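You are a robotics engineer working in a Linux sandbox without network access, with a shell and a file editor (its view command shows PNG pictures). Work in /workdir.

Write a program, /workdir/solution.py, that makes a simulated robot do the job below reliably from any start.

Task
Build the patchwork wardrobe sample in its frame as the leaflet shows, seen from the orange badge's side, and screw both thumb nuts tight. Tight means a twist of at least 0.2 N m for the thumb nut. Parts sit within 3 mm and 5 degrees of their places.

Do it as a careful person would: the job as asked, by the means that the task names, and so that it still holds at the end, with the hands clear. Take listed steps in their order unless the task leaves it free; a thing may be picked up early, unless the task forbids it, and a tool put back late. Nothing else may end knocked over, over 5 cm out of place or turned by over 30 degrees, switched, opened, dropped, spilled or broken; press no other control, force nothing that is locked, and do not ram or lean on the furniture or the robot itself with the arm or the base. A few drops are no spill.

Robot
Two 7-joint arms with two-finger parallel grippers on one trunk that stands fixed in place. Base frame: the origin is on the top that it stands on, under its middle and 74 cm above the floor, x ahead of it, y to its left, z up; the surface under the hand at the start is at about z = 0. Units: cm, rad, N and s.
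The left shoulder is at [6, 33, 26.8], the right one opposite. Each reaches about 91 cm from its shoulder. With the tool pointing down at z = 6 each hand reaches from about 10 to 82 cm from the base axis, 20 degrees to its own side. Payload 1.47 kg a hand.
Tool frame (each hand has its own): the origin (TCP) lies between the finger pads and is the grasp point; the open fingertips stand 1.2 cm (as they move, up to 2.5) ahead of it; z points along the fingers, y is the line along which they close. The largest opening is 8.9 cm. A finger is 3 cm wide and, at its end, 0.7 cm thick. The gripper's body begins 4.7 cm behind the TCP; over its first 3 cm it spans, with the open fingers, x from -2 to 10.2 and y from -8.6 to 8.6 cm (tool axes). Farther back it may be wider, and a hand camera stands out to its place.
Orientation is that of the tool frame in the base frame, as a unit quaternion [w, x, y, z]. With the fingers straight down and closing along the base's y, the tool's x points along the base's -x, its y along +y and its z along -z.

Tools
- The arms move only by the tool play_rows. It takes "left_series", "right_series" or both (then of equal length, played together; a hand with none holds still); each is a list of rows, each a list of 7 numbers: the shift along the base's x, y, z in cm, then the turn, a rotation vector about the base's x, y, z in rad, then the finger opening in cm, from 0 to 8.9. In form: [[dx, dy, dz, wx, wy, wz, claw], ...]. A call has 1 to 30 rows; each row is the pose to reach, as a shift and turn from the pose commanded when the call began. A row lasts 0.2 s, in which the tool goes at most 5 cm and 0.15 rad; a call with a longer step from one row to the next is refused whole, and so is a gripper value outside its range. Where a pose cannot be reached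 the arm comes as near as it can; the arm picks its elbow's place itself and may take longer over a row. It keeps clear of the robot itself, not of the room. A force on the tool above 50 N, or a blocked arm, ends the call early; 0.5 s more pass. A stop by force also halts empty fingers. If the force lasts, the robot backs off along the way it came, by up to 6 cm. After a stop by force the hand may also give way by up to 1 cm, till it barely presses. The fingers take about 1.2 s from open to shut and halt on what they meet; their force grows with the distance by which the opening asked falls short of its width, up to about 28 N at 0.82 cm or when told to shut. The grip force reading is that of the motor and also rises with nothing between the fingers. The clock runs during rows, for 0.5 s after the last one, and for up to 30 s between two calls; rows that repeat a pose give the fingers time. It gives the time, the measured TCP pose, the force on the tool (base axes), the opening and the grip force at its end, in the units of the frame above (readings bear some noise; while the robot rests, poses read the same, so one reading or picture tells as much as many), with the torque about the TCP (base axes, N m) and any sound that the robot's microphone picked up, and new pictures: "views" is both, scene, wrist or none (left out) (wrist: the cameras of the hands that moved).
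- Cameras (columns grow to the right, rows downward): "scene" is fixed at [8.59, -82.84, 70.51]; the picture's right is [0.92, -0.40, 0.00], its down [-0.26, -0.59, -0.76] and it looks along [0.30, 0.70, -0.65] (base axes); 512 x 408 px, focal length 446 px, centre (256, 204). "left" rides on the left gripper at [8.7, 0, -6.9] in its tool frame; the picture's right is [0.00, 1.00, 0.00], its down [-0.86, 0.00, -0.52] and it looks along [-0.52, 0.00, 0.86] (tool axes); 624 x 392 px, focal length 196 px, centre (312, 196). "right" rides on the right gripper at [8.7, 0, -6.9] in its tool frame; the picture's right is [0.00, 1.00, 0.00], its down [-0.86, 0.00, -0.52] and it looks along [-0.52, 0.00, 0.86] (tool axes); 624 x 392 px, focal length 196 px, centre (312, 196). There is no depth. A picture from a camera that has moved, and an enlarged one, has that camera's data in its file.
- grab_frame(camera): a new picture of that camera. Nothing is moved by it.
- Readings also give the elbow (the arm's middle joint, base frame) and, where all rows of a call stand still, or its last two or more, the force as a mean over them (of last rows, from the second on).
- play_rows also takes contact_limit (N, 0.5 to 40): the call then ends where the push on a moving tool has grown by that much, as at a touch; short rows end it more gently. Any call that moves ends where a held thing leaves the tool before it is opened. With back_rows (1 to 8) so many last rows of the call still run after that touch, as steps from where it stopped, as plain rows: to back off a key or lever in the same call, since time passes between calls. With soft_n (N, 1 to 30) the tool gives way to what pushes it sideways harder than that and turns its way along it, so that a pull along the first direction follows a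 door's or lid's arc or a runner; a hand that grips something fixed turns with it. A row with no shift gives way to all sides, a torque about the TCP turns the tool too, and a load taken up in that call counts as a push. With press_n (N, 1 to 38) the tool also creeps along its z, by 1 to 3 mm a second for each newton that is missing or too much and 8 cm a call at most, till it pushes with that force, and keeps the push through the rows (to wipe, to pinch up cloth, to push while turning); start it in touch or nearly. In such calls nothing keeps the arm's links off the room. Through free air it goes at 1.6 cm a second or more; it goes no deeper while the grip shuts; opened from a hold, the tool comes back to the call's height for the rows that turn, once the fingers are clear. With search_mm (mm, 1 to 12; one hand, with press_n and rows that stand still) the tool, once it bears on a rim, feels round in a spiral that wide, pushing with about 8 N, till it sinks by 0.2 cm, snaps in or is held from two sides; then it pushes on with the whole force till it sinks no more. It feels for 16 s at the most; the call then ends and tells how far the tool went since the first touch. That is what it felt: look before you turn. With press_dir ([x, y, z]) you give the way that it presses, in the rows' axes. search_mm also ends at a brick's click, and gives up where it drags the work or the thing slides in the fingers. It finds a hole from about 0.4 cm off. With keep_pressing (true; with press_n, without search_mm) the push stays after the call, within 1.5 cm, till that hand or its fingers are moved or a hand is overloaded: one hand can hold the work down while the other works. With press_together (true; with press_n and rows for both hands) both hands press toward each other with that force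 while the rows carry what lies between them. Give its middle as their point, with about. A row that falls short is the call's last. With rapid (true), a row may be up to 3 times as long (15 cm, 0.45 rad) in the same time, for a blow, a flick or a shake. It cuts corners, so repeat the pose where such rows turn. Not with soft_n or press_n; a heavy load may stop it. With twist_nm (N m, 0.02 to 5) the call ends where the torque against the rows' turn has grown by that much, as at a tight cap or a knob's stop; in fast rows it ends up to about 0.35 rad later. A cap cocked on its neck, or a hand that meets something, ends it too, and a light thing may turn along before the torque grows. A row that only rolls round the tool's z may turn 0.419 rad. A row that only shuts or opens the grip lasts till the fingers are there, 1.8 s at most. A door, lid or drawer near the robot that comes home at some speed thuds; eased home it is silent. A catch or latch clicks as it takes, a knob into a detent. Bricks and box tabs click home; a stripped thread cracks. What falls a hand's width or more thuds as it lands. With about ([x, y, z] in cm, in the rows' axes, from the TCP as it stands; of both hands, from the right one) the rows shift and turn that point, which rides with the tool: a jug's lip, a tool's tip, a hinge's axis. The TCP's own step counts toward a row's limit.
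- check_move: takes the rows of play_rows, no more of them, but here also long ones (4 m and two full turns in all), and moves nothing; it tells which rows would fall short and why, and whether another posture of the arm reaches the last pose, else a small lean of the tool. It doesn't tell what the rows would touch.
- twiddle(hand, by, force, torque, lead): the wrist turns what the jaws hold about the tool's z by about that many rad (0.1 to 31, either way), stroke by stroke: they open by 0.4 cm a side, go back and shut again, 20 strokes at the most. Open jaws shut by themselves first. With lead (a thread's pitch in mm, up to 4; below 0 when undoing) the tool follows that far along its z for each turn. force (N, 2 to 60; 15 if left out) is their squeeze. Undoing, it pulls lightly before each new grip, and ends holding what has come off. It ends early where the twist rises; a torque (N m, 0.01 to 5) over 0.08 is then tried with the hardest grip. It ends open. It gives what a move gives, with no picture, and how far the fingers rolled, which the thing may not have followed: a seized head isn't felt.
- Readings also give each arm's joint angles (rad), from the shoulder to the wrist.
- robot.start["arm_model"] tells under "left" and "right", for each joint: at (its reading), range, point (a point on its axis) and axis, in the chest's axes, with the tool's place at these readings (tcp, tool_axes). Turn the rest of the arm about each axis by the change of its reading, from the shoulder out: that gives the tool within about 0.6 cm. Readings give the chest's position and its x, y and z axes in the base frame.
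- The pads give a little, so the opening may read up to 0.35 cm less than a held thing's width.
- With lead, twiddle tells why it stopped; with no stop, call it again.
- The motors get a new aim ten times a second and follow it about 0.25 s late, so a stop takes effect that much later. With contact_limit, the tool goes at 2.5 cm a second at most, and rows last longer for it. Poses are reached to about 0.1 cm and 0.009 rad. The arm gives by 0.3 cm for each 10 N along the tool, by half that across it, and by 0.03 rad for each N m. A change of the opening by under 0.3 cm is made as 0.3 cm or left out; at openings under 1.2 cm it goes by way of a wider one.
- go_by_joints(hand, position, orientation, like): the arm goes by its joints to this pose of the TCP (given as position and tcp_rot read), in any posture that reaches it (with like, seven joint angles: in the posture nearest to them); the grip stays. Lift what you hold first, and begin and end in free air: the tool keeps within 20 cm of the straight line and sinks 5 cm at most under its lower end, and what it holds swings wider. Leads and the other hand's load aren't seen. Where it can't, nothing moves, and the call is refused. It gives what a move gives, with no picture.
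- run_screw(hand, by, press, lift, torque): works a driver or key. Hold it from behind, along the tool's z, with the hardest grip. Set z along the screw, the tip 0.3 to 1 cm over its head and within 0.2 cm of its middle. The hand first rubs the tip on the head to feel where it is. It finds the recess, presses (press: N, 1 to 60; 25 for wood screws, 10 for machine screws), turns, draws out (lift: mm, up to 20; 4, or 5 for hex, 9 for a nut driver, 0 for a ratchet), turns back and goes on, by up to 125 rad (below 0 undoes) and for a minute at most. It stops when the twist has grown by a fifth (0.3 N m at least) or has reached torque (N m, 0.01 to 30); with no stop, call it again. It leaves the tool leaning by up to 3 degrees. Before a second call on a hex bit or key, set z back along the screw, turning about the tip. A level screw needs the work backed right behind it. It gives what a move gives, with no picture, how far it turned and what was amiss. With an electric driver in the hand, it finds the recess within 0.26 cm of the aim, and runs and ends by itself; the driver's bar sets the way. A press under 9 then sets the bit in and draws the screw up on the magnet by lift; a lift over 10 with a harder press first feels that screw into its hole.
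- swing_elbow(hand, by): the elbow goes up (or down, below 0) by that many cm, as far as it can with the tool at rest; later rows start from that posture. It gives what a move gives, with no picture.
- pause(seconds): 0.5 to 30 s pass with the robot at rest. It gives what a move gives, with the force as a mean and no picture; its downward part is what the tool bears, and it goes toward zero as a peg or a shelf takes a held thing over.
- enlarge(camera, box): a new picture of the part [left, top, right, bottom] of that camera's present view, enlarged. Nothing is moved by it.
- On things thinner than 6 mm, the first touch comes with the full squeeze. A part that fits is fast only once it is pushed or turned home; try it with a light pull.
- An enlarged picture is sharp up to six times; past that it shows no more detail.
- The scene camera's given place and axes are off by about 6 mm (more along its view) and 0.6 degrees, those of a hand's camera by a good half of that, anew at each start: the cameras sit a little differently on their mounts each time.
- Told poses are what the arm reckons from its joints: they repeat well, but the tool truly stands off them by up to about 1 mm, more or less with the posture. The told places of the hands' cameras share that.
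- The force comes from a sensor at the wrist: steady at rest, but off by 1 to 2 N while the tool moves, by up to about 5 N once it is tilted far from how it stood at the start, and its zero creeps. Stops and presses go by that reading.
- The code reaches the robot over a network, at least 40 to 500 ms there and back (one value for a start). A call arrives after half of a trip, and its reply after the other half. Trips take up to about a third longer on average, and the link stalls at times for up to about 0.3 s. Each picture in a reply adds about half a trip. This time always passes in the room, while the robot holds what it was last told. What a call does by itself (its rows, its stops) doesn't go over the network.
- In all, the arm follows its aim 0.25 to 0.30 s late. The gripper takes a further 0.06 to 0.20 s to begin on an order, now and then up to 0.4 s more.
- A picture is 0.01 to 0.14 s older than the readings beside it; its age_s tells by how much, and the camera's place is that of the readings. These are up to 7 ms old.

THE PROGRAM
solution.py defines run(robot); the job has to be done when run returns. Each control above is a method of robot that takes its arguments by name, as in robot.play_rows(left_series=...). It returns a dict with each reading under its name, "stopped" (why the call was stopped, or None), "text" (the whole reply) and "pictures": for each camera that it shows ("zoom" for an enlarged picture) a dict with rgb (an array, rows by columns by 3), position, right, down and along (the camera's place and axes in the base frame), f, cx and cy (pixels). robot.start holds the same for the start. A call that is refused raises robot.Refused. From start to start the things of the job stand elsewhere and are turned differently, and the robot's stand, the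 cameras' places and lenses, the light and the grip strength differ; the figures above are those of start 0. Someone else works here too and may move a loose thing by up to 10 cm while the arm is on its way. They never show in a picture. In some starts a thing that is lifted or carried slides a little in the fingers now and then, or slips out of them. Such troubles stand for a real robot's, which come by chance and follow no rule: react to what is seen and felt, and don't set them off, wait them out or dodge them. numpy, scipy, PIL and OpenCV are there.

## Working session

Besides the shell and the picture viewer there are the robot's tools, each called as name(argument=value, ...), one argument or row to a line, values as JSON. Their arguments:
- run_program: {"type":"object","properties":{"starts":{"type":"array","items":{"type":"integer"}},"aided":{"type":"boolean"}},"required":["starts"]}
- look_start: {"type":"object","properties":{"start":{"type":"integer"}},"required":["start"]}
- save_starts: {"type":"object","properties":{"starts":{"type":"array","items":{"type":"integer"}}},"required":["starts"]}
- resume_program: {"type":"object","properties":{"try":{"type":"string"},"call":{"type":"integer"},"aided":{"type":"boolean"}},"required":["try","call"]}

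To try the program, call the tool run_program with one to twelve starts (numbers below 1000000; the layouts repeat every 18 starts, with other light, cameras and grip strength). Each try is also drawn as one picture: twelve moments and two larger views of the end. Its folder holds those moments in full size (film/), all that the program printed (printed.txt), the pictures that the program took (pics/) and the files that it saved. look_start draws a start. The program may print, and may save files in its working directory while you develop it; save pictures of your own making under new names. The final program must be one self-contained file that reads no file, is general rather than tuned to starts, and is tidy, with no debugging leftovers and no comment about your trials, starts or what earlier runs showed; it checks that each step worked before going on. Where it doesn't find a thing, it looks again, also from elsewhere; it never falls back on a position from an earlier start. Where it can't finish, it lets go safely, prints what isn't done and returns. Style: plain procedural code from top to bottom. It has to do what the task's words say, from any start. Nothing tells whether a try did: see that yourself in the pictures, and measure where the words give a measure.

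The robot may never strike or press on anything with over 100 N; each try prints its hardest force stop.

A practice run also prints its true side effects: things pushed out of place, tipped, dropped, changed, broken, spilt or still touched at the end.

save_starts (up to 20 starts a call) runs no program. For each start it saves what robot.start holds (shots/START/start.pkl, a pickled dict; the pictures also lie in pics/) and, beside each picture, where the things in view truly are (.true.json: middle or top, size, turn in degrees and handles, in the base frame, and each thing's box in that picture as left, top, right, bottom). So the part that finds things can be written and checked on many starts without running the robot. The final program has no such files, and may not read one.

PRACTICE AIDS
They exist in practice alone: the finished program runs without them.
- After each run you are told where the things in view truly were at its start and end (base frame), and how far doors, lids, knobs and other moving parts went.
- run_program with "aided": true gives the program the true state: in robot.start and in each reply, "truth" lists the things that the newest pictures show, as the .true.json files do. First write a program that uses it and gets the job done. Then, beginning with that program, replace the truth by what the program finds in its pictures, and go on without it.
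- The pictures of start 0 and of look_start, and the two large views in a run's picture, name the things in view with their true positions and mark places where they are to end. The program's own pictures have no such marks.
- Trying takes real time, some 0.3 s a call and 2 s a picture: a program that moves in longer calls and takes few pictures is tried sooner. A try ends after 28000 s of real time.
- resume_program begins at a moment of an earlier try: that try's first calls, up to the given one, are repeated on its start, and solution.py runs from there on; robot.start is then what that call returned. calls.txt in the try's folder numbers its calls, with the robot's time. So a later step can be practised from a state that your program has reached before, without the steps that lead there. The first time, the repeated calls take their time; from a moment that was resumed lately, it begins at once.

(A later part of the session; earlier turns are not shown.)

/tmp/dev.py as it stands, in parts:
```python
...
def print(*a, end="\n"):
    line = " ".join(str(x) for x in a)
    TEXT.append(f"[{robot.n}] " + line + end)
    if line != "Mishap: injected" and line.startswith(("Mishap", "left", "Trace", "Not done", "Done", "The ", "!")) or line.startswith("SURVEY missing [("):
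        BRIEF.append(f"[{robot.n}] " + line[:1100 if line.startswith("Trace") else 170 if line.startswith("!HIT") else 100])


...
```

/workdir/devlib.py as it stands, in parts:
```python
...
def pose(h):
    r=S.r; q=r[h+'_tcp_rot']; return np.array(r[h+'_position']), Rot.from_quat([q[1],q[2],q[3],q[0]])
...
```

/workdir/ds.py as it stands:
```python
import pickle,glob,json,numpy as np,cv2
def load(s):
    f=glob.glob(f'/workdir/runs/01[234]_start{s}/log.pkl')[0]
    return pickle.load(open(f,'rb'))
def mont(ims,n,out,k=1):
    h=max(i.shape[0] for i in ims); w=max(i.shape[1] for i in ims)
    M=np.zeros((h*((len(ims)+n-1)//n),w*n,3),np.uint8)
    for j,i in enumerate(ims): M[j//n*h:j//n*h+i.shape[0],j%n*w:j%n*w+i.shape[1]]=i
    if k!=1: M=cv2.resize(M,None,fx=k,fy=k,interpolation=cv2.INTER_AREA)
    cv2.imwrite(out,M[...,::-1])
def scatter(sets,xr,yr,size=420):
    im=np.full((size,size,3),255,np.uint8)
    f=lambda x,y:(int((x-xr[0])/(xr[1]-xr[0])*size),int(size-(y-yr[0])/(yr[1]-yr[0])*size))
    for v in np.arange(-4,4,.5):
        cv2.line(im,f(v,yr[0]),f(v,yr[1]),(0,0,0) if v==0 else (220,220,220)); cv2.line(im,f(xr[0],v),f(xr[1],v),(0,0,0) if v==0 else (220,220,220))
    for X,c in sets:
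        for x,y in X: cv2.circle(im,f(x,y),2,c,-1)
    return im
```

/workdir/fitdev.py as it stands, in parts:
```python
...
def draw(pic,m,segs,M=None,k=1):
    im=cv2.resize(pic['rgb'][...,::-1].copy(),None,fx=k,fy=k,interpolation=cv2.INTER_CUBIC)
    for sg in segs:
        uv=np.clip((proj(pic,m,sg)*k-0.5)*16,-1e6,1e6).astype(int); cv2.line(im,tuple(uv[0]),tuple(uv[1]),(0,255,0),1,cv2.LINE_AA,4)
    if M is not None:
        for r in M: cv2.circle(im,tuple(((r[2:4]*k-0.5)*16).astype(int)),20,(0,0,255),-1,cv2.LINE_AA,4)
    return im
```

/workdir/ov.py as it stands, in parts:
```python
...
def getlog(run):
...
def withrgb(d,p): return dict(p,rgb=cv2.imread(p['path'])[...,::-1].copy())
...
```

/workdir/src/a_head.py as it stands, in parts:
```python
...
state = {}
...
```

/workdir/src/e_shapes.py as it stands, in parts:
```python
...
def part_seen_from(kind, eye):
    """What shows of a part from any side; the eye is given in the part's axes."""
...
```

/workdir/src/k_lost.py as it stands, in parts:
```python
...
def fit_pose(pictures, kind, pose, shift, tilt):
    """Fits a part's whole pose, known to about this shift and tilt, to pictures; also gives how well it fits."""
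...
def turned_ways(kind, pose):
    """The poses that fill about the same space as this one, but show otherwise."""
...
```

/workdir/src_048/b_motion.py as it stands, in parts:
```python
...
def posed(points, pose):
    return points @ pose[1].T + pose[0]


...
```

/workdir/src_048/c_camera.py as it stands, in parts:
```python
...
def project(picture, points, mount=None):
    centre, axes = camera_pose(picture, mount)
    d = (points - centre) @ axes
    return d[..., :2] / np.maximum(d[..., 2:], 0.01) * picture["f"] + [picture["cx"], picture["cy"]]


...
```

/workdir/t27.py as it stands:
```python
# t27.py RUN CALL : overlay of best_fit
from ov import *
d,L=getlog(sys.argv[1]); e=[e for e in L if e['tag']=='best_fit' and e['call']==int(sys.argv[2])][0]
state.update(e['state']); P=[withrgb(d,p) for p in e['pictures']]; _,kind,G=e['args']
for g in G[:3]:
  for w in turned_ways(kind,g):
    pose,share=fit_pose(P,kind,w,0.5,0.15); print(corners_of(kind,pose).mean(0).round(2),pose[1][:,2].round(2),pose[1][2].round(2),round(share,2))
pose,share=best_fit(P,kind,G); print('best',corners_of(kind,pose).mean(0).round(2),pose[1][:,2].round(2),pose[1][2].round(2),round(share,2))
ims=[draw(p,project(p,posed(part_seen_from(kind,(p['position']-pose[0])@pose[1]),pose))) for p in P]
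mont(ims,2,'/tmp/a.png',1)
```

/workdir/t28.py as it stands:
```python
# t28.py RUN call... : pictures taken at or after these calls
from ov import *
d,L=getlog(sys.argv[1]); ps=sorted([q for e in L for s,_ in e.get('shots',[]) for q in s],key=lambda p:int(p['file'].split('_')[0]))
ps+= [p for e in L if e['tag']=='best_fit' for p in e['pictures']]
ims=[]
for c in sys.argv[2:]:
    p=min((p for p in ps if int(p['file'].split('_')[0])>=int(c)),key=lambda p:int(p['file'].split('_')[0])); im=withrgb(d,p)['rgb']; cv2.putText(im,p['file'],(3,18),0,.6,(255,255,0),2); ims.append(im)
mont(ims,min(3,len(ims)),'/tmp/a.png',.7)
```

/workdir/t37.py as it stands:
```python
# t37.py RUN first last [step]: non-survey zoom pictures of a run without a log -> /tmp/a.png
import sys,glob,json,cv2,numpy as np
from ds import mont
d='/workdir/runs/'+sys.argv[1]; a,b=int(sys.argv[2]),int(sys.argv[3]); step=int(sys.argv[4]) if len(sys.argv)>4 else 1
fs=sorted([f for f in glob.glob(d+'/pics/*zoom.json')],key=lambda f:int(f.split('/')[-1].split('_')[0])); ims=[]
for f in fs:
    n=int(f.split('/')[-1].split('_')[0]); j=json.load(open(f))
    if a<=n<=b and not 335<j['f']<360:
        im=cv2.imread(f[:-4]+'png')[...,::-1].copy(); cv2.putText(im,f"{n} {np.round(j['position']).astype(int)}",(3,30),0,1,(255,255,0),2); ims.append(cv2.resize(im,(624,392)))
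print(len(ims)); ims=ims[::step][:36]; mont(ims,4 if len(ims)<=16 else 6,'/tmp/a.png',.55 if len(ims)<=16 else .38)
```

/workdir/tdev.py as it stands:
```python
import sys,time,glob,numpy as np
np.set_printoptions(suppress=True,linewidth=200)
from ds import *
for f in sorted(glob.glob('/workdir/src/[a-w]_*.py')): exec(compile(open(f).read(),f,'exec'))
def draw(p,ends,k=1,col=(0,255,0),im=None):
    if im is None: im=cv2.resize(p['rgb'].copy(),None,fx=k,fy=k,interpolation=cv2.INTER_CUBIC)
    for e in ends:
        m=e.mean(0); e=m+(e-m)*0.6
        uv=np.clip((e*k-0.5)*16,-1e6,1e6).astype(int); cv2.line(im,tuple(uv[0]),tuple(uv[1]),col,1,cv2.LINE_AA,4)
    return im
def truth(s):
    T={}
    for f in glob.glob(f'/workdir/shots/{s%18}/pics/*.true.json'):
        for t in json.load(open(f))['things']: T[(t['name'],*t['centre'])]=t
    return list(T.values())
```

run_program(
  starts=[220,221,222,223,224,229],
)

```text
start 220: the program ran to its end; ended at 1256 s after 903 calls; force stops 0; side effects: none; picture: runs/052_start220/film.png
truly, at the start (base frame, cm): grooved stile middle [33.6, 34.6, 10.6], turned -102.0 degrees; grooved stile middle [47.9, -48.9, 10.6], turned -91.0 degrees; tall panel middle [44.2, 23.9, 4.0], turned -91.0 degrees; trim strip middle [24.0, 4.6, 0.6], turned 170.0 degrees; medium panel middle [35.0, -33.8, 2.8], turned -96.0 degrees; trim strip middle [23.9, -15.1, 0.6], turned -107.0 degrees; low panel middle [32.9, -59.7, 1.4], turned -150.0 degrees; medium panel middle [39.4, 24.0, 2.8], turned -91.0 degrees; tall panel middle [44.6, -34.8, 4.0], turned -96.0 degrees; trim strip middle [28.8, -4.5, 0.6], turned -96.0 degrees; low panel middle [25.3, 43.5, 1.4], turned 24.0 degrees; medium panel middle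 [34.6, 24.1, 2.8], turned -91.0 degrees; trim strip middle [18.9, 18.4, 0.6], turned -65.0 degrees; low panel middle [52.8, 21.3, 1.4], turned -93.0 degrees; trim strip middle [21.8, -35.0, 0.6], turned -131.0 degrees; tall panel middle [39.8, -34.3, 4.0], turned -96.0 degrees
truly, at the end (base frame, cm): grooved stile middle [24.7, -3.6, 1.8], turned 174.0 degrees; grooved stile middle [40.5, -12.0, 11.6], turned -89.0 degrees; tall panel middle [44.2, 23.9, 4.0], turned -91.0 degrees; trim strip middle [24.0, 4.6, 0.6], turned 170.0 degrees; medium panel middle [35.0, -33.8, 2.8], turned -96.0 degrees; trim strip middle [23.9, -15.1, 0.6], turned -107.0 degrees; low panel middle [32.9, -59.7, 1.4], turned -150.0 degrees; medium panel middle [39.4, 24.0, 2.8], turned -91.0 degrees; trim strip middle [17.7, -16.7, 0.6], turned 103.0 degrees; tall panel middle [44.6, -34.8, 4.0], turned -96.0 degrees; trim strip middle [28.9, -4.5, 0.6], turned -96.0 degrees; low panel middle [25.3, 43.5, 1.4], turned 24.0 degrees; medium panel middle [34.6, 24.1, 2.8], turned -91.0 degrees; trim strip middle [18.9, 18.4, 0.6], turned -65.0 degrees; low panel middle [52.8, 21.3, 1.4], turned -93.0 degrees; trim strip middle [21.8, -35.0, 0.6], turned -131.0 degrees
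[152] Mishap: the stile is not in the fingers
[227] ! SEARCH stile [25.2 -3.5  2. ] [-0.99  0.04 -0.1 ] 0.49 0.0
[241] ! SEARCH stile [ 57.5 -44.4   0.4] [ 1.    0.01 -0.02] 0.55 0.0
[256] ! SEARCH stile [34.7 27.4  1.5] [-1. -0.  0.] 0.36 0.52
[269] ! SEARCH stile [34.7 27.9  1.6] [ 1.   -0.01 -0.  ] 0.39 0.5
[282] ! SEARCH stile [ 57.  -52.5   1. ] [-1. -0.  0.] 0.48 0.0
[295] ! SEARCH stile [ 57.1 -49.7   0.9] [-1.  0. -0.] 0.48 0.0
[308] ! SEARCH stile [ 57.1 -44.4   1.5] [-1.   -0.05  0.02] 0.56 0.0
[310] Mishap: the stile lies out of the fingers' reach
[369] Mishap: the stile lies out of the fingers' reach
[429] Mishap: the stile lies out of the fingers' reach
[488] Mishap: the stile lies out of the fingers' reach
[546] Mishap: the stile lies out of the fingers' reach
[605] Mishap: the stile lies out of the fingers' reach
[664] Mishap: the stile lies out of the fingers' reach
[723] Mishap: the stile lies out of the fingers' reach
[783] Mishap: the stile lies out of the fingers' reach
[842] Mishap: the stile lies out of the fingers' reach
[900] Mishap: the stile lies out of the fingers' reach
[903] Not done: metal stile (left), dark tall (left), red medium (middle), white medium (right), brass str

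start 221: the program ran to its end; ended at 2651 s after 1321 calls; force stops 0; side effects: none; picture: runs/052_start221/film.png
truly, at the start (base frame, cm): grooved stile middle [50.1, 27.6, 10.6], turned -124.0 degrees; grooved stile middle [33.7, -61.9, 10.6], turned -86.0 degrees; tall panel middle [48.7, 16.3, 4.0], turned -85.0 degrees; trim strip middle [14.8, -3.0, 0.6], turned 164.0 degrees; medium panel middle [34.5, -49.0, 2.8], turned -92.0 degrees; trim strip middle [16.4, -16.1, 0.6], turned -147.0 degrees; low panel middle [17.0, -28.4, 1.4], turned -93.0 degrees; medium panel middle [43.9, 15.9, 2.8], turned -85.0 degrees; trim strip middle [24.7, -31.1, 0.6], turned -99.0 degrees; tall panel middle [44.1, -49.4, 4.0], turned -92.0 degrees; trim strip middle [21.4, 3.3, 0.6], turned 161.0 degrees; low panel middle [60.1, -8.4, 1.4], turned -71.0 degrees; medium panel middle [39.1, 15.5, 2.8], turned -85.0 degrees; trim strip middle [26.9, -18.4, 0.6], turned -91.0 degrees; trim strip middle [52.4, -29.9, 0.6], turned -108.0 degrees; tall panel middle [39.3, -49.2, 4.0], turned -92.0 degrees
truly, at the end (base frame, cm): grooved stile middle [40.5, -10.1, 11.6], turned -90.0 degrees; grooved stile middle [40.5, -22.0, 11.6], turned -90.0 degrees; tall panel middle [40.5, -4.1, 7.4], turned -90.0 degrees; trim strip middle [40.5, -4.1, 11.4], turned 90.0 degrees; medium panel middle [40.5, -4.0, 14.2], turned -90.0 degrees; trim strip middle [40.5, -16.0, 9.0], turned -90.0 degrees; low panel middle [40.6, -4.1, 19.0], turned 90.0 degrees; medium panel middle [40.5, -16.0, 6.2], turned -90.0 degrees; trim strip middle [40.5, -4.1, 17.0], turned 90.0 degrees; tall panel middle [40.6, -16.1, 13.0], turned -90.0 degrees; trim strip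 middle [40.6, -28.0, 9.0], turned 90.0 degrees; low panel middle [40.6, -16.1, 19.0], turned -90.0 degrees; medium panel middle [40.5, -27.9, 6.2], turned -90.0 degrees; trim strip middle [40.6, -28.0, 13.0], turned 90.0 degrees; low panel middle [40.6, -28.0, 11.0], turned -90.0 degrees; trim strip middle [40.6, -16.1, 17.0], turned -90.0 degrees
[590] !INJECT [39. 13. 18.]
[664] ! SEARCH nut [36.3 17.8  1.9] [-0.37  0.01 -0.93] 0.8 0.0
[702] !PLAN ('nut', 'black', 1) right [36.6 17.8  1.1] 2.8 lay_down 1348.9
[710] Mishap: the nut is not in the fingers
[785] ! SEARCH nut [36.4 17.8  1.9] [ 0.34 -0.   -0.94] 0.77 0.1
[786] !PLAN ('nut', 'black', 1) left [36.7 17.8  1.1] 3.2 lay_down 1467.7
[797] Mishap: the left hand did not get to [30.  2. 13.]: stopped in row 17 (left hand): the held thing le
[867] ! SEARCH nut [ 41.5 -13.3   4.9] [ 1.   -0.01  0.01] 0.27 0.2
[881] ! SEARCH nut [33.8 29.5  1.3] [-0.98  0.13 -0.12] 0.68 0.0
[884] !PLAN ('nut', 'black', 1) left [33.4 30.3  1.2] 1.6 lay_down 1686.0
[967] ! SEARCH nut [44.1  2.3  2.9] [-0. -1. -0.] 0.31 0.0
[980] ! SEARCH nut [29.1  0.5  0.9] [ 0. -0.  1.] 0.9 0.0
[998] !INJECT [36. 14. 19.]
[1071] ! SEARCH nut [32.  18.4  2. ] [-0.45  0.02 -0.89] 0.76 0.0
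[1073] !PLAN ('nut', 'black', 1) right [32.4 18.4  1.2] 6.0 lay_down 2034.8
[1157] ! SEARCH nut [ 46.  -25.    1.3] [ 0. -1.  0.] 0.31 0.0
[1169] ! SEARCH nut [28.9  0.8  1.4] [-0.37 -0.93  0.04] 0.67 0.0
[1173] !PLAN ('nut', 'black', 1) right [28.9  1.6  1.4] 0.5 lay_down 2235.8
[1256] ! SEARCH nut [ 43.9 -35.2   2.9] [-0.  1. -0.] 0.27 0.0
[1270] ! SEARCH nut [28.8 -5.6  0.8] [-0.  0.  1.] 0.9 0.0
[1319] Mishap: the low white panel is not seen where the leaflet has it
[1321] Not done: all parts are in, but the last look did not bear out their colours

start 222: the program ran to its end; ended at 2759 s after 1295 calls; force stops 0; side effects: none; picture: runs/052_start222/film.png
truly, at the start (base frame, cm): grooved stile middle [35.0, 37.1, 10.6], turned -73.0 degrees; grooved stile middle [39.7, -48.5, 10.6], turned -65.0 degrees; tall panel middle [47.9, 25.3, 4.0], turned -76.0 degrees; trim strip middle [12.4, 23.0, 0.6], turned -125.0 degrees; medium panel middle [26.0, -34.9, 2.8], turned -87.0 degrees; trim strip middle [19.3, -14.5, 0.6], turned -159.0 degrees; low panel middle [32.3, -58.9, 1.4], turned -45.0 degrees; medium panel middle [43.2, 24.2, 2.8], turned -76.0 degrees; trim strip middle [10.3, -21.1, 0.6], turned 106.0 degrees; tall panel middle [35.6, -34.4, 4.0], turned -87.0 degrees; trim strip middle [58.3, 1.1, 0.6], turned 46.0 degrees; low panel middle [33.9, 21.9, 2.0], turned -76.0 degrees; medium panel middle [38.5, 23.0, 2.8], turned -76.0 degrees; trim strip middle [12.3, -3.9, 0.6], turned -21.0 degrees; low panel middle [29.2, 20.7, 2.0], turned -76.0 degrees; trim strip middle [52.5, -11.2, 0.6], turned -80.0 degrees
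truly, at the end (base frame, cm): grooved stile middle [40.5, 0.0, 11.6], turned -90.0 degrees; grooved stile middle [40.5, -11.9, 11.6], turned -90.0 degrees; tall panel middle [40.6, 5.9, 7.4], turned -90.0 degrees; trim strip middle [40.6, 6.0, 17.0], turned 90.0 degrees; medium panel middle [40.5, 6.0, 14.2], turned 90.0 degrees; trim strip middle [40.6, -6.0, 9.0], turned -90.0 degrees; low panel middle [40.5, 6.0, 19.0], turned -90.0 degrees; medium panel middle [40.5, -6.0, 6.2], turned -90.0 degrees; trim strip middle [40.6, -18.0, 13.0], turned 90.0 degrees; tall panel middle [40.6, -6.0, 13.0], turned -90.0 degrees; trim strip middle [40.6, -18.0, 9.0], turned 90.0 degrees; low panel middle [40.6, -5.9, 19.0], turned -90.0 degrees; medium panel middle [40.6, -17.9, 6.2], turned -90.0 degrees; trim strip middle [40.6, 5.9, 11.4], turned -90.0 degrees; low panel middle [40.6, -17.9, 11.0], turned -90.0 degrees; trim strip middle [40.6, -6.0, 17.0], turned -90.0 degrees
[659] !INJECT [ 32. -34.  13.]
[731] ! SEARCH nut [ 45.4 -14.1   1.3] [-1. -0.  0.] 0.31 0.0
[746] ! SEARCH nut [22.9 32.   1.3] [-1.  0. -0.] 0.01 0.07
[759] ! SEARCH nut [ 28.1 -34.2   1.9] [-0.44 -0.13 -0.89] 0.74 0.0
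[814] !PLAN ('nut', 'black', -1) left [ 27.7 -34.2   1.2] 6.9 lay_down 1614.6
[897] ! SEARCH nut [45.1 12.6  2.9] [-0. -1. -0.] 0.29 0.0
[910] ! SEARCH nut [28.9 -1.   1.2] [-0.38 -0.93 -0.04] 0.68 0.0
[912] !PLAN ('nut', 'black', -1) right [28.9 -0.2  1.2] 0.5 lay_down 1826.8
[999] ! SEARCH nut [ 45.4 -21.1   1.3] [-0.  1.  0.] 0.33 0.0
[1011] ! SEARCH nut [29.1  4.8  0.9] [0. 0. 1.] 0.89 0.0
[1026] !INJECT [ 33. -35.  13.]
[1096] ! SEARCH nut [ 45.4 -14.5   1.3] [-0.  1. -0.] 0.33 0.0
[1108] ! SEARCH nut [29.4  8.4  0.8] [0. 0. 1.] 0.0 0.0
[1118] ! SEARCH nut [ 44.3 -24.8   2.9] [-1. -0. -0.] 0.29 0.0
[1129] ! SEARCH nut [ 45.9 -20.2   1.9] [ 0.64 -0.75 -0.15] 0.3 0.0
[1141] ! SEARCH nut [ 32.9 -34.7   1.7] [-0.24 -0.06  0.97] 0.84 0.0
[1142] !PLAN ('nut', 'black', -1) right [ 33.1 -34.7   2.5] 4.1 lay_down 2309.2
[1157] Mishap: the nut is not in the fingers
[1227] ! SEARCH nut [43.9 12.7  2.9] [-1. -0. -0.] 0.36 0.0
[1240] ! SEARCH nut [29.  -1.1  0.9] [0. 0. 1.] 0.95 0.0
[1292] Mishap: the low white panel is not seen where the leaflet has it
[1295] Not done: all parts are in, but the last look did not bear out their colours

start 223: the program ran to its end; ended at 3973 s after 1661 calls; force stops 0; side effects: none; picture: runs/052_start223/film.png
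truly, at the start (base frame, cm): grooved stile middle [51.9, 34.3, 10.6], turned -82.0 degrees; grooved stile middle [38.8, -55.1, 10.6], turned -72.0 degrees; tall panel middle [52.6, 22.5, 4.0], turned -74.0 degrees; trim strip middle [17.2, 16.8, 0.6], turned -69.0 degrees; medium panel middle [28.5, -40.7, 2.8], turned -92.0 degrees; trim strip middle [22.7, 1.8, 0.6], turned -113.0 degrees; low panel middle [17.1, -28.0, 1.4], turned -83.0 degrees; medium panel middle [48.0, 21.2, 2.8], turned -74.0 degrees; trim strip middle [23.1, -24.1, 0.6], turned -92.0 degrees; tall panel middle [38.1, -41.1, 4.0], turned -92.0 degrees; trim strip middle [54.9, -10.6, 0.6], turned -3.0 degrees; low panel middle [18.6, 37.8, 1.4], turned 177.0 degrees; medium panel middle [43.4, 19.8, 2.8], turned -74.0 degrees; trim strip middle [18.4, -10.4, 0.6], turned -107.0 degrees; low panel middle [34.2, 17.2, 2.0], turned -74.0 degrees; trim strip middle [10.4, 6.1, 0.6], turned 96.0 degrees
truly, at the end (base frame, cm): grooved stile middle [40.5, -5.0, 11.6], turned -90.0 degrees; grooved stile middle [40.5, -17.0, 11.6], turned -90.0 degrees; tall panel middle [40.5, 0.9, 7.4], turned -90.0 degrees; trim strip middle [40.5, 1.0, 11.4], turned -90.0 degrees; medium panel middle [40.5, 0.9, 14.2], turned -90.0 degrees; trim strip middle [40.5, 0.9, 17.0], turned -90.0 degrees; low panel middle [40.6, 1.0, 19.0], turned 90.0 degrees; medium panel middle [40.5, -11.0, 6.2], turned -90.0 degrees; trim strip middle [40.6, -11.0, 17.0], turned -90.0 degrees; tall panel middle [40.6, -11.0, 13.0], turned -90.0 degrees; trim strip middle [40.6, -11.0, 9.0], turned 90.0 degrees; low panel middle [40.6, -11.0, 19.0], turned -90.0 degrees; medium panel middle [40.6, -22.9, 6.2], turned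 -90.0 degrees; trim strip middle [40.6, -22.9, 9.0], turned -90.0 degrees; low panel middle [40.6, -23.0, 11.0], turned -90.0 degrees; trim strip middle [40.5, -22.9, 13.0], turned 90.0 degrees
[616] !INJECT [ 30. -40.  15.]
[690] ! SEARCH nut [ 31.1 -38.6   2. ] [ 0.01  0.4  -0.92] 0.8 0.0
[728] !PLAN ('nut', 'black', -1) right [ 30.7 -38.6   1.2] 3.1 lay_down 1676.4
[736] Mishap: the nut is not in the fingers
[808] ! SEARCH nut [ 31.  -38.4   1.9] [ 0.03  0.41 -0.91] 0.8 0.1
[809] !PLAN ('nut', 'black', -1) right [ 30.7 -38.4   1.2] 6.7 lay_down 1801.2
[818] Mishap: the nut is not in the fingers
[890] ! SEARCH nut [ 44.3 -18.8   2.9] [-1. -0.  0.] 0.18 0.0
[902] ! SEARCH nut [ 30.8 -38.2   1.9] [ 0.03  0.41 -0.91] 0.8 0.2
[915] ! SEARCH nut [ 30.8 -38.3   2. ] [-0.01 -0.41 -0.91] 0.82 0.2
[916] ! DRAG nut right 0.0 [ 31.3 -35.1   4.4] [ -0.3 -13.    0. ] -0.4 False []
[923] !  pulled [ 30.96 -48.06   4.33] [0.9, -0.2, 0.1] None
[989] ! SEARCH nut [ 43.9 -30.1   2.9] [ 0.  1. -0.] 0.27 0.0
[1001] ! SEARCH nut [ 30.3 -47.4   0.9] [ 0.  0. -1.] 0.88 0.0
[1002] !PLAN ('nut', 'black', -1) right [ 30.3 -47.4   0.1] 2.5 lay_down 2272.0
[1092] ! SEARCH nut [ 44.2 -22.8   2.9] [-1.  0. -0.] 0.22 0.0
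[1106] ! SEARCH nut [29.1  1.2  0.9] [-0.  0. -1.] 0.88 0.0
[1109] !PLAN ('nut', 'black', -1) left [29.1  1.2  0.1] 1.9 lay_down 2568.7
[1198] ! SEARCH nut [ 42.6 -25.4   2.9] [-1.  0.  0.] 0.22 0.0
[1212] ! SEARCH nut [23.1 -0.4  1.3] [-0.  1.  0.] 0.72 0.0
[1213] !PLAN ('nut', 'black', -1) left [22.5 -1.   1.3] 0.5 lay_down 2784.6
[1298] ! SEARCH nut [ 43.8 -20.7   2.4] [ 0.  0. -1.] 0.11 0.0
[1310] ! SEARCH nut [29.1  2.6  0.9] [ 0. -0.  1.] 0.88 0.0
[1325] !INJECT [ 28. -40.  19.]
[1396] ! SEARCH nut [ 45.6 -19.5   2.9] [-1.  0. -0.] 0.2 0.0
[1409] ! SEARCH nut [ 18.4 -46.8   0.9] [ 0. -0. -1.] 0.87 0.0
[1410] !PLAN ('nut', 'black', -1) right [ 18.4 -46.8   0.1] 2.5 lay_down 3226.3
[1503] ! SEARCH nut [ 42.6 -24.1   2.9] [-1.  0.  0.] 0.22 0.0
[1517] ! SEARCH nut [29.   0.1  1.3] [-0. -1.  0.] 0.74 0.0
[1518] !PLAN ('nut', 'black', -1) right [29.   0.9  1.3] 0.5 lay_down 3489.2
[1600] ! SEARCH nut [ 45.7 -20.    2.9] [-1.  0. -0.] 0.17 0.0
[1614] ! SEARCH nut [29.1  5.7  0.9] [0. 0. 1.] 0.9 0.0
[1659] Mishap: the low white panel is not seen where the leaflet has it
[1661] Not done: all parts are in, but the last look did not bear out their colours

start 224: the program ran to its end; ended at 5401 s after 2397 calls; force stops 0; side effects: none; picture: runs/052_start224/film.png
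truly, at the start (base frame, cm): grooved stile middle [43.2, 50.2, 10.6], turned -82.0 degrees; grooved stile middle [48.8, -28.8, 10.6], turned -100.0 degrees; tall panel middle [50.8, 39.7, 4.0], turned -86.0 degrees; trim strip middle [18.9, -0.4, 0.6], turned 8.0 degrees; medium panel middle [31.3, -28.4, 2.8], turned -78.0 degrees; trim strip middle [12.6, 19.7, 0.6], turned 114.0 degrees; low panel middle [10.6, -16.9, 1.4], turned 117.0 degrees; medium panel middle [46.0, 39.4, 2.8], turned -86.0 degrees; trim strip middle [20.5, -10.2, 0.6], turned 50.0 degrees; tall panel middle [40.7, -26.3, 4.0], turned -78.0 degrees; trim strip middle [58.9, 3.0, 0.6], turned -109.0 degrees; low panel middle [36.4, 38.8, 2.0], turned -86.0 degrees; medium panel middle [41.2, 39.1, 2.8], turned -86.0 degrees; trim strip middle [27.9, 1.0, 0.6], turned -90.0 degrees; low panel middle [20.8, 47.8, 1.4], turned 38.0 degrees; trim strip middle [20.9, 13.8, 0.6], turned -63.0 degrees
truly, at the end (base frame, cm): grooved stile middle [40.5, 10.0, 11.6], turned -90.0 degrees; grooved stile middle [40.5, -1.9, 11.6], turned -90.0 degrees; tall panel middle [40.6, 16.0, 7.4], turned 90.0 degrees; trim strip middle [40.5, -7.9, 9.0], turned -90.0 degrees; medium panel middle [40.5, 16.0, 14.2], turned -90.0 degrees; trim strip middle [40.5, 16.0, 17.0], turned 90.0 degrees; low panel middle [40.6, 15.9, 19.0], turned -90.0 degrees; medium panel middle [40.5, 4.1, 6.2], turned -90.0 degrees; trim strip middle [40.6, 4.0, 17.0], turned 90.0 degrees; tall panel middle [40.6, 4.0, 13.0], turned -90.0 degrees; trim strip middle [40.6, 4.0, 9.0], turned -90.0 degrees; low panel middle [40.6, 4.0, 19.0], turned -90.0 degrees; medium panel middle [40.5, -7.9, 6.2], turned -90.0 degrees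; trim strip middle [40.6, -7.8, 13.0], turned -90.0 degrees; low panel middle [40.6, -7.9, 11.0], turned 90.0 degrees; trim strip middle [40.6, 16.0, 11.4], turned -90.0 degrees
! OVER strip [ 0.03 -0.1   0.38] [-0.04 -0.02 -0.02] [0.88 0.72 0.6  0.53 0.44]
[1287] !INJECT [ 27. -28.  19.]
[1359] ! SEARCH nut [45.3 -6.1  1.3] [1. 0. 0.] 0.31 0.0
[1372] ! SEARCH nut [ 22.4 -38.5   1.1] [-0.7  -0.23  0.68] 0.77 0.0
[1455] !PLAN ('nut', 'black', -1) right [ 23.  -38.8   1.7] 0.6 lay_down 2823.7
[1542] ! SEARCH nut [44.6 23.2  2.9] [-1.  0. -0.] 0.27 0.0
[1555] ! SEARCH nut [29.   0.1  0.9] [-0. -0.  1.] 0.92 0.0
[1572] !INJECT [ 32. -29.  11.]
[1646] ! SEARCH nut [ 29.  -27.6   1.3] [-1. -0.  0.] 0.53 0.0
[1661] ! SEARCH nut [34.1 -1.8  1.3] [-0. -1.  0.] 0.1 0.0
[1671] ! SEARCH nut [ 44.  -14.8   2.9] [-1. -0. -0.] 0.33 0.0
[1680] ! SEARCH nut [45.3 -4.5  1.3] [-1.  0. -0.] 0.33 0.0
[1692] ! SEARCH nut [45.6 -3.3 -0.4] [ 0.08 -0.98  0.19] 0.41 0.0
[1703] ! SEARCH nut [45.5 21.3  1.3] [-1.  0.  0.] 0.27 0.0
[1712] ! SEARCH nut [45.6 10.6  2.9] [-1. -0.  0.] 0.16 0.0
[1721] ! SEARCH nut [45.4  2.8  1.8] [ 0.99 -0.13  0.07] 0.33 0.0
[1738] ! SEARCH nut [2.6 3.1 0.8] [-0.95 -0.15 -0.28] 0.18 1.0
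[1752] ! SEARCH nut [50.5 44.   1.3] [-0.  1. -0.] 0.46 0.5
[1753] ! DRAG nut left 0.0 [ 29.1 -31.    4.4] [-2.6 12.7  0. ] -1.1 False []
[1761] !  pulled [ 26.53 -18.22   4.43] [-0.6, 0.0, -1.3] None
[1820] !RACK [ 33.6 -27.8   1.4] [-0.5  4.   0. ] 0.07 0.37
[1829] ! SEARCH nut [45.4  7.4  1.3] [-1. -0. -0.] 0.33 0.0
[1851] ! SEARCH nut [ 28.  -14.6   0.8] [ 0. -0. -1.] 0.67 0.0
[1852] !PLAN ('nut', 'black', -1) right [ 28.  -14.6   0. ] 1.5 lay_down 3841.5
[1936] ! SEARCH nut [44.1 23.1  2.9] [-0. -1.  0.] 0.24 0.0
[1956] ! SEARCH nut [ 29.4 -17.    1.3] [-1.  0.  0.] 0.18 0.0
[1968] ! SEARCH nut [41.   7.8  4.6] [-0.01 -1.   -0.09] 0.28 0.3
[1977] ! SEARCH nut [45.4  2.8  1.3] [-0. -1.  0.] 0.33 0.0
[1987] ! SEARCH nut [ 43.7 -15.2   2.9] [-1.  0.  0.] 0.34 0.0
[1997] ! SEARCH nut [44.1 23.   2.9] [ 1. -0.  0.] 0.31 0.0
[2010] ! SEARCH nut [29.4  0.1  1.3] [-0.39 -0.92 -0.02] 0.69 0.0
[2013] !PLAN ('nut', 'black', -1) right [29.4  0.9  1.2] 0.5 lay_down 4342.2
[2025] Mishap: the right hand did not get to [23.  1. 12.]: stopped in row 27 (right hand): the held thing 
...
[2237] ! SEARCH nut [44.7 23.2  2.9] [-1. -0. -0.] 0.28 0.0
[2250] ! SEARCH nut [26.   0.1  1.3] [0.31 0.95 0.04] 0.72 0.0
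[2251] !PLAN ('nut', 'black', -1) left [26.  -0.8  1.4] 0.8 lay_down 4945.5
[2334] ! SEARCH nut [44.6 23.2  2.9] [-1.  0.  0.] 0.24 0.0
[2347] ! SEARCH nut [29.   5.6  0.9] [-0. -0.  1.] 0.91 0.0
[2397] Done: the wardrobe is built and both nuts are tight.

start 229: the program ran to its end; ended at 3974 s after 1685 calls; force stops 2, the hardest at 61 N; side effects: none; picture: runs/052_start229/film.png
truly, at the start (base frame, cm): grooved stile middle [38.9, 70.3, 10.6], turned -104.0 degrees; grooved stile middle [32.9, -17.1, 10.6], turned -84.0 degrees; tall panel middle [44.5, 53.5, 4.0], turned -93.0 degrees; trim strip middle [23.9, 38.5, 0.6], turned 94.0 degrees; medium panel middle [35.9, -3.8, 2.8], turned -92.0 degrees; trim strip middle [20.0, 25.5, 0.6], turned -133.0 degrees; low panel middle [12.2, 9.3, 1.4], turned -162.0 degrees; medium panel middle [39.7, 53.8, 2.8], turned -93.0 degrees; trim strip middle [14.1, 46.9, 0.6], turned 87.0 degrees; tall panel middle [45.5, -4.1, 4.0], turned -92.0 degrees; trim strip middle [52.8, 23.1, 0.6], turned 105.0 degrees; low panel middle [56.0, 47.7, 1.4], turned 110.0 degrees; medium panel middle [34.9, 54.1, 2.8], turned -93.0 degrees; trim strip middle [56.9, 8.9, 0.6], turned -169.0 degrees; low panel middle [9.8, 66.6, 1.4], turned 72.0 degrees; tall panel middle [40.7, -4.0, 4.0], turned -92.0 degrees
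truly, at the end (base frame, cm): grooved stile middle [40.6, 30.0, 11.6], turned -90.0 degrees; grooved stile middle [40.6, 18.0, 11.6], turned -90.0 degrees; tall panel middle [40.6, 36.0, 7.4], turned 90.0 degrees; trim strip middle [40.6, 12.0, 13.0], turned 90.0 degrees; medium panel middle [40.6, 36.0, 14.2], turned -90.0 degrees; trim strip middle [40.5, 24.0, 17.0], turned -90.0 degrees; low panel middle [40.6, 35.9, 19.0], turned 90.0 degrees; medium panel middle [40.6, 24.0, 6.2], turned -90.0 degrees; trim strip middle [40.6, 36.0, 17.0], turned 90.0 degrees; tall panel middle [40.5, 24.0, 13.0], turned -90.0 degrees; trim strip middle [40.6, 36.0, 11.4], turned 90.0 degrees; low panel middle [40.5, 24.0, 19.0], turned 90.0 degrees; medium panel middle [40.6, 12.0, 6.2], turned -90.0 degrees; trim strip middle [40.6, 12.0, 9.0], turned -90.0 degrees; low panel middle [40.6, 12.0, 11.0], turned 90.0 degrees; trim strip middle [40.6, 24.0, 9.0], turned -90.0 degrees
t right 0.0 [43.3  0.4  5.2] [-0.1 -4.   0. ] 13.3 True []
[968] !HIT ['play', 'travel', 'drag_out', 'do_one', 'g'] right [43.32, 0.56, 15.28] ght hand): the force on the tool passed its limit at 50 N (t [15.2, -27.1, 54.5]
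[968] Mishap: the right hand did not get to [43.  0. 14.]: stopped in row 7 (right hand): the force on the
[1035] ! SEARCH nut [45.9 23.4  1.3] [-0.  1.  0.] 0.31 0.0
[1048] ! SEARCH nut [43.7  0.4  2. ] [-0.45  0.07 -0.89] 0.76 0.1
[1049] ! DRAG nut left 0.0 [43.3  0.4  5.2] [-0.1 -4.   0. ] 13.2 True []
[1051] !HIT ['play', 'travel', 'drag_out', 'do_one', 'g'] left [43.37, 0.46, 15.27] ft hand): the force on the tool passed its limit at 61 N (th [14.31, 26.79, 54.7]
[1051] Mishap: the left hand did not get to [43.  0. 14.]: stopped in row 7 (left hand): the force on the t
[1119] ! SEARCH nut [46.  22.5  1.3] [0. 1. 0.] 0.31 0.0
[1132] ! SEARCH nut [43.7  0.4  2. ] [ 0.44 -0.08 -0.9 ] 0.76 0.1
[1134] ! DRAG nut right 0.0 [43.1  0.8  5.6] [-0.1 -4.   0. ] 13.8 True []
[1141] !  pulled [43.08 -3.14  5.52] [-1.5, -0.3, 2.2] None
[1207] ! SEARCH nut [45.8 22.2  2.9] [-0.  1.  0.] 0.31 0.0
[1220] ! SEARCH nut [43.5  0.   1.9] [ 0.37 -0.01 -0.93] 0.75 0.1
[1221] !PLAN ('nut', 'black', 1) left [43.8 -0.   1.1] 6.5 lay_down 2609.6
[1306] ! SEARCH nut [46.  21.6  1.7] [ 0.01 -0.99  0.13] 0.31 0.0
[1320] ! SEARCH nut [23.   0.1  0.9] [-0. -0. -1.] 0.86 0.0
[1323] !PLAN ('nut', 'black', 1) left [23.   0.1  0.1] 2.2 lay_down 2868.9
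[1412] ! SEARCH nut [45.4 29.6  1.3] [1. 0. 0.] 0.35 0.0
[1424] ! SEARCH nut [29.2  7.9  1.3] [-0.93 -0.37  0.03] 0.67 0.0
[1427] !PLAN ('nut', 'black', 1) right [30.   7.9  1.3] 0.9 lay_down 3098.5
[1509] ! SEARCH nut [45.4 22.4  1.3] [ 0.  1. -0.] 0.29 0.0
[1523] ! SEARCH nut [23.2 -1.4  1.3] [-0. -1. -0.] 0.47 0.0
[1538] ! SEARCH nut [32.2  8.8  0.8] [0. 0. 1.] 0.0 0.0
[1550] ! SEARCH nut [42.4  8.5  2.9] [-1. -0.  0.] 0.2 0.0
[1563] ! SEARCH nut [22.8 -1.   0.8] [ 0.37 -0.16  0.92] 0.48 0.0
[1572] ! SEARCH nut [45.8 25.8  2.9] [-0.  1. -0.] 0.34 0.0
[1581] ! SEARCH nut [45.9 30.   1.3] [ 1.  0. -0.] 0.34 0.0
[1590] ! SEARCH nut [44.3 42.2  2.9] [ 0. -1.  0.] 0.32 0.0
[1604] ! SEARCH nut [25.2 50.6  1.3] [-0. -1. -0.] 0.49 0.43
[1618] ! SEARCH nut [44.7 49.4  1.3] [ 0. -1.  0.] 0.44 0.2
[1619] !PLAN ('nut', 'black', 1) left [22.5 -1.1  1.6] 1.3 put_down 3672.4
[1684] Mishap: the medium brown panel is not seen where the leaflet has it
[1685] Not done: all parts are in, but the last look did not bear out their colours
```

```bash
cd /workdir; grep -h LOOK runs/052_start*/dev.txt | cut -c1-80; python3 t28.py 052_start220 220 223 226 233 236 239; cp /tmp/a.png /tmp/b.png; ls runs/052_start221/pics | sort -n | grep png | tail -5; python3 t37.py 052_start221 1308 1320
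```

```text
[1319] LOOK tall dark dark [ 0.12  0.11 -0.92]
[1319] LOOK medium white white [ 0.13  0.12 -0.09]
[1319] LOOK medium red red [ 0.41  0.15 -0.57]
[1319] LOOK low brown brown [ 0.38  0.45 -0.65]
[1319] LOOK tall white white [ 0.14  0.12 -0.08]
[1319] LOOK medium brown brown [ 0.41  0.48 -0.8 ]
[1319] LOOK tall red red [ 0.42  0.14 -0.35]
[1319] LOOK low dark dark [ 0.1   0.05 -1.06]
[1319] LOOK low white red [ 9 -9  0]
[1292] LOOK tall dark dark [ 0.13  0.11 -0.83]
[1292] LOOK medium red red [ 0.43  0.15 -0.51]
[1292] LOOK medium white white [ 0.14  0.13 -0.04]
[1292] LOOK tall white white [0.14 0.14 0.03]
[1292] LOOK low brown brown [ 0.39  0.45 -0.61]
[1292] LOOK medium brown brown [ 0.42  0.5  -0.59]
[1292] LOOK low white red [ 9 -9  0]
[1659] LOOK tall dark dark [ 0.12  0.12 -0.77]
[1659] LOOK medium red red [ 0.38  0.16 -0.45]
[1659] LOOK medium white white [ 0.13  0.14 -0.05]
[1659] LOOK tall white white [0.14 0.12 0.01]
[1659] LOOK low brown brown [ 0.39  0.49 -0.53]
[1659] LOOK medium brown brown [ 0.41  0.52 -0.71]
[1659] LOOK tall red red [ 0.42  0.14 -0.38]
[1659] LOOK low white red [ 9 -9  0]
[2395] LOOK tall dark dark [ 0.14  0.1  -0.93]
[2395] LOOK medium red red [ 0.42  0.15 -0.61]
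[2395] LOOK medium white white [ 0.14  0.14 -0.16]
[2395] LOOK tall white white [ 0.14  0.14 -0.11]
[2395] LOOK medium brown brown [ 0.4   0.43 -0.81]
[2395] LOOK low brown brown [ 0.44  0.48 -0.78]
[2395] LOOK tall red red [ 0.41  0.14 -0.43]
[2395] LOOK low dark dark [ 0.12  0.08 -1.09]
[2395] LOOK low white white [ 0.13  0.11 -0.47]
[1684] LOOK tall dark dark [ 0.11  0.12 -0.74]
[1684] LOOK medium red red [ 0.38  0.16 -0.47]
[1684] LOOK medium white white [0.13 0.13 0.04]
[1684] LOOK low brown brown [ 0.42  0.44 -0.56]
[1684] LOOK tall white white [ 0.15  0.12 -0.01]
[1684] LOOK medium brown red [ 0.35  0.36 -0.71]
1356_zoom.png
1380_zoom.png
1383_zoom.png
1386_zoom.png
1389_zoom.png
1
```

View /tmp/b.png

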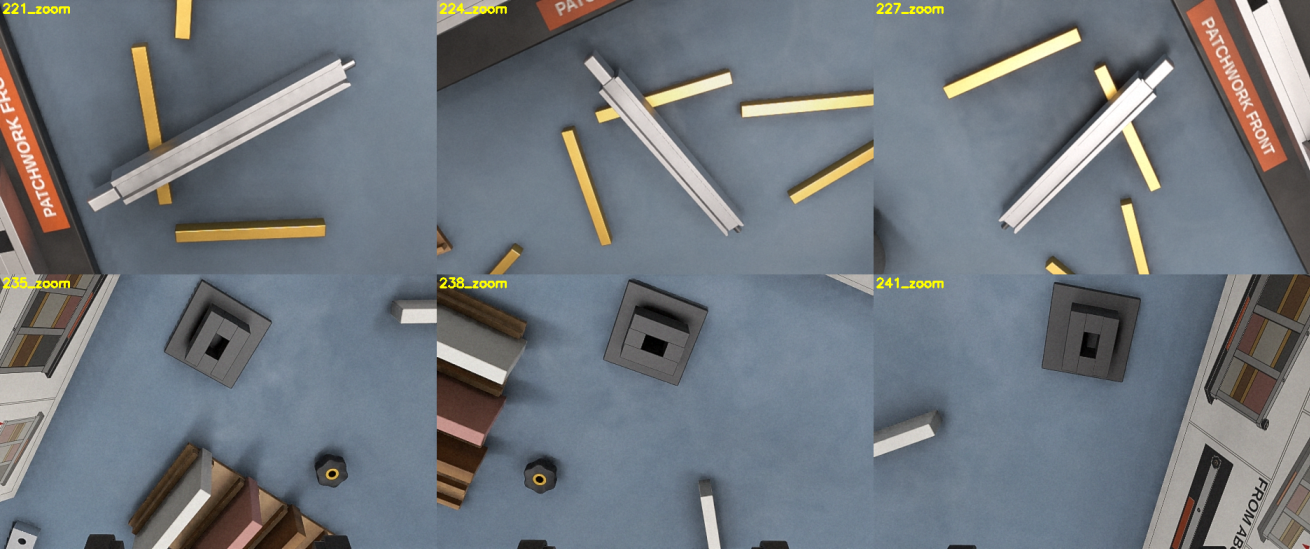

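```bash
cd /workdir; python3 t27.py 052_start220 227 | tail -14; grep -n -E "^\[(14[0-9]|15[0-9])\]" runs/052_start220/dev.txt | cut -c1-150
```

```text
[25.14 -3.42  2.13] [0.95 0.27 0.13] [-0.03  0.99  0.13] 0.42
[25.24 -3.48  1.79] [-0.96 -0.27 -0.11] [ 0.05  0.99 -0.11] 0.52
[25.18 -3.47  2.04] [-0.96 -0.26 -0.1 ] [-0.99  0.04 -0.1 ] 0.57
[25.01 -3.29  3.03] [0.96 0.27 0.11] [-0.99  0.02  0.11] 0.41
[25.24 -3.9   1.53] [-0.96 -0.26 -0.05] [ 0.59  0.81 -0.05] 0.43
[25.1  -3.88  1.65] [0.96 0.27 0.04] [-0.56  0.83  0.04] 0.36
[25.13 -3.58  1.53] [0.96 0.26 0.04] [-0.86 -0.51  0.04] 0.35
[25.15 -3.51  1.62] [-0.96 -0.26 -0.07] [-0.87  0.48 -0.07] 0.49
[25.02 -3.04  0.97] [-0.96 -0.27 -0.06] [ 0.48 -0.87 -0.06] 0.39
[24.85 -2.99  1.51] [0.96 0.26 0.02] [-0.57 -0.82  0.02] 0.36
[25.13 -3.32  1.3 ] [0.96 0.27 0.03] [ 0.87 -0.49  0.03] 0.42
[25.1  -3.33  1.72] [-0.96 -0.27 -0.06] [ 0.86  0.51 -0.06] 0.49
best [25.18 -3.47  2.04] [-0.96 -0.26 -0.1 ] [-0.99  0.04 -0.1 ] 0.49
22:[147] HELD stile [ 0.05  -0.076  0.22  -0.001  0.004  0.001] 0.96 0.96
23:[148] FRAME [-0.01 -0.02] 0.83
24:[152]   feel 0 -0.58 [0.2, 0.2, 0.5] False
25:[152] Mishap: the stile is not in the fingers
```

View /tmp/a.png

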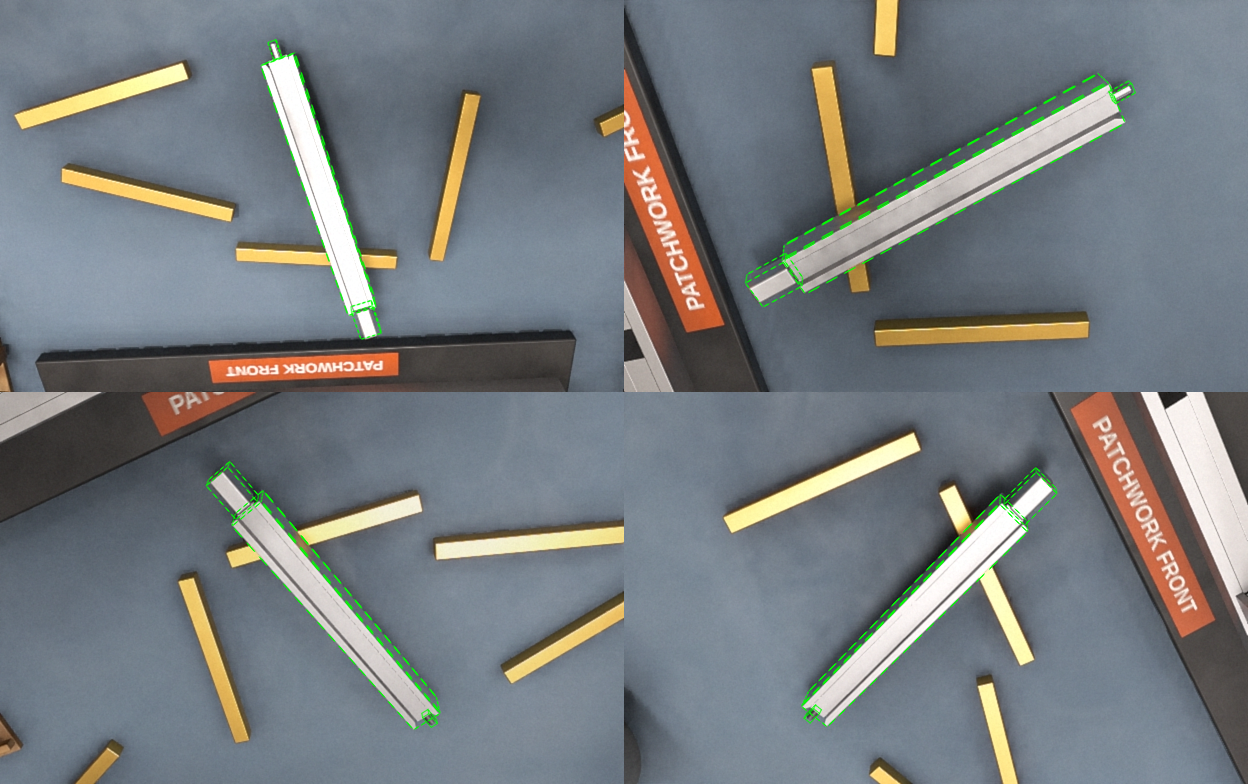

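```bash
cd /workdir; cat > t50.py <<'E'
from ov import *
d,L=getlog(sys.argv[1]); e=[e for e in L if e['tag']=='best_fit' and e['call']==int(sys.argv[2])][0]
state.update(e['state']); P=[withrgb(d,p) for p in e['pictures']]; _,kind,G=e['args']
w=turned_ways(kind,G[0])[1]; pose,share=fit_pose(P,kind,w,0.5,0.15); pose,share=fit_pose(P,kind,pose,0.2,0.05); print(share,pose[1][2])
ims=[]
for end in (0,-17):
  for p in P[:4]:
    m=posed(np.array([0,0,end]),pose); c=project(p,m); r=3.2*p['f']/np.linalg.norm(p['position']-m); k=190/r
    im=draw(p,project(p,posed(part_seen_from(kind,(p['position']-pose[0])@pose[1]),pose)),k)
    ims.append(cv2.getRectSubPix(im,(380,380),tuple(map(float,c*k))))
mont(ims,4,'/tmp/a.png',1)
E
python3 t50.py 052_start220 227
```

```text
0.5638888888888889 [ 0.03840462  0.99474882 -0.09486769]
```

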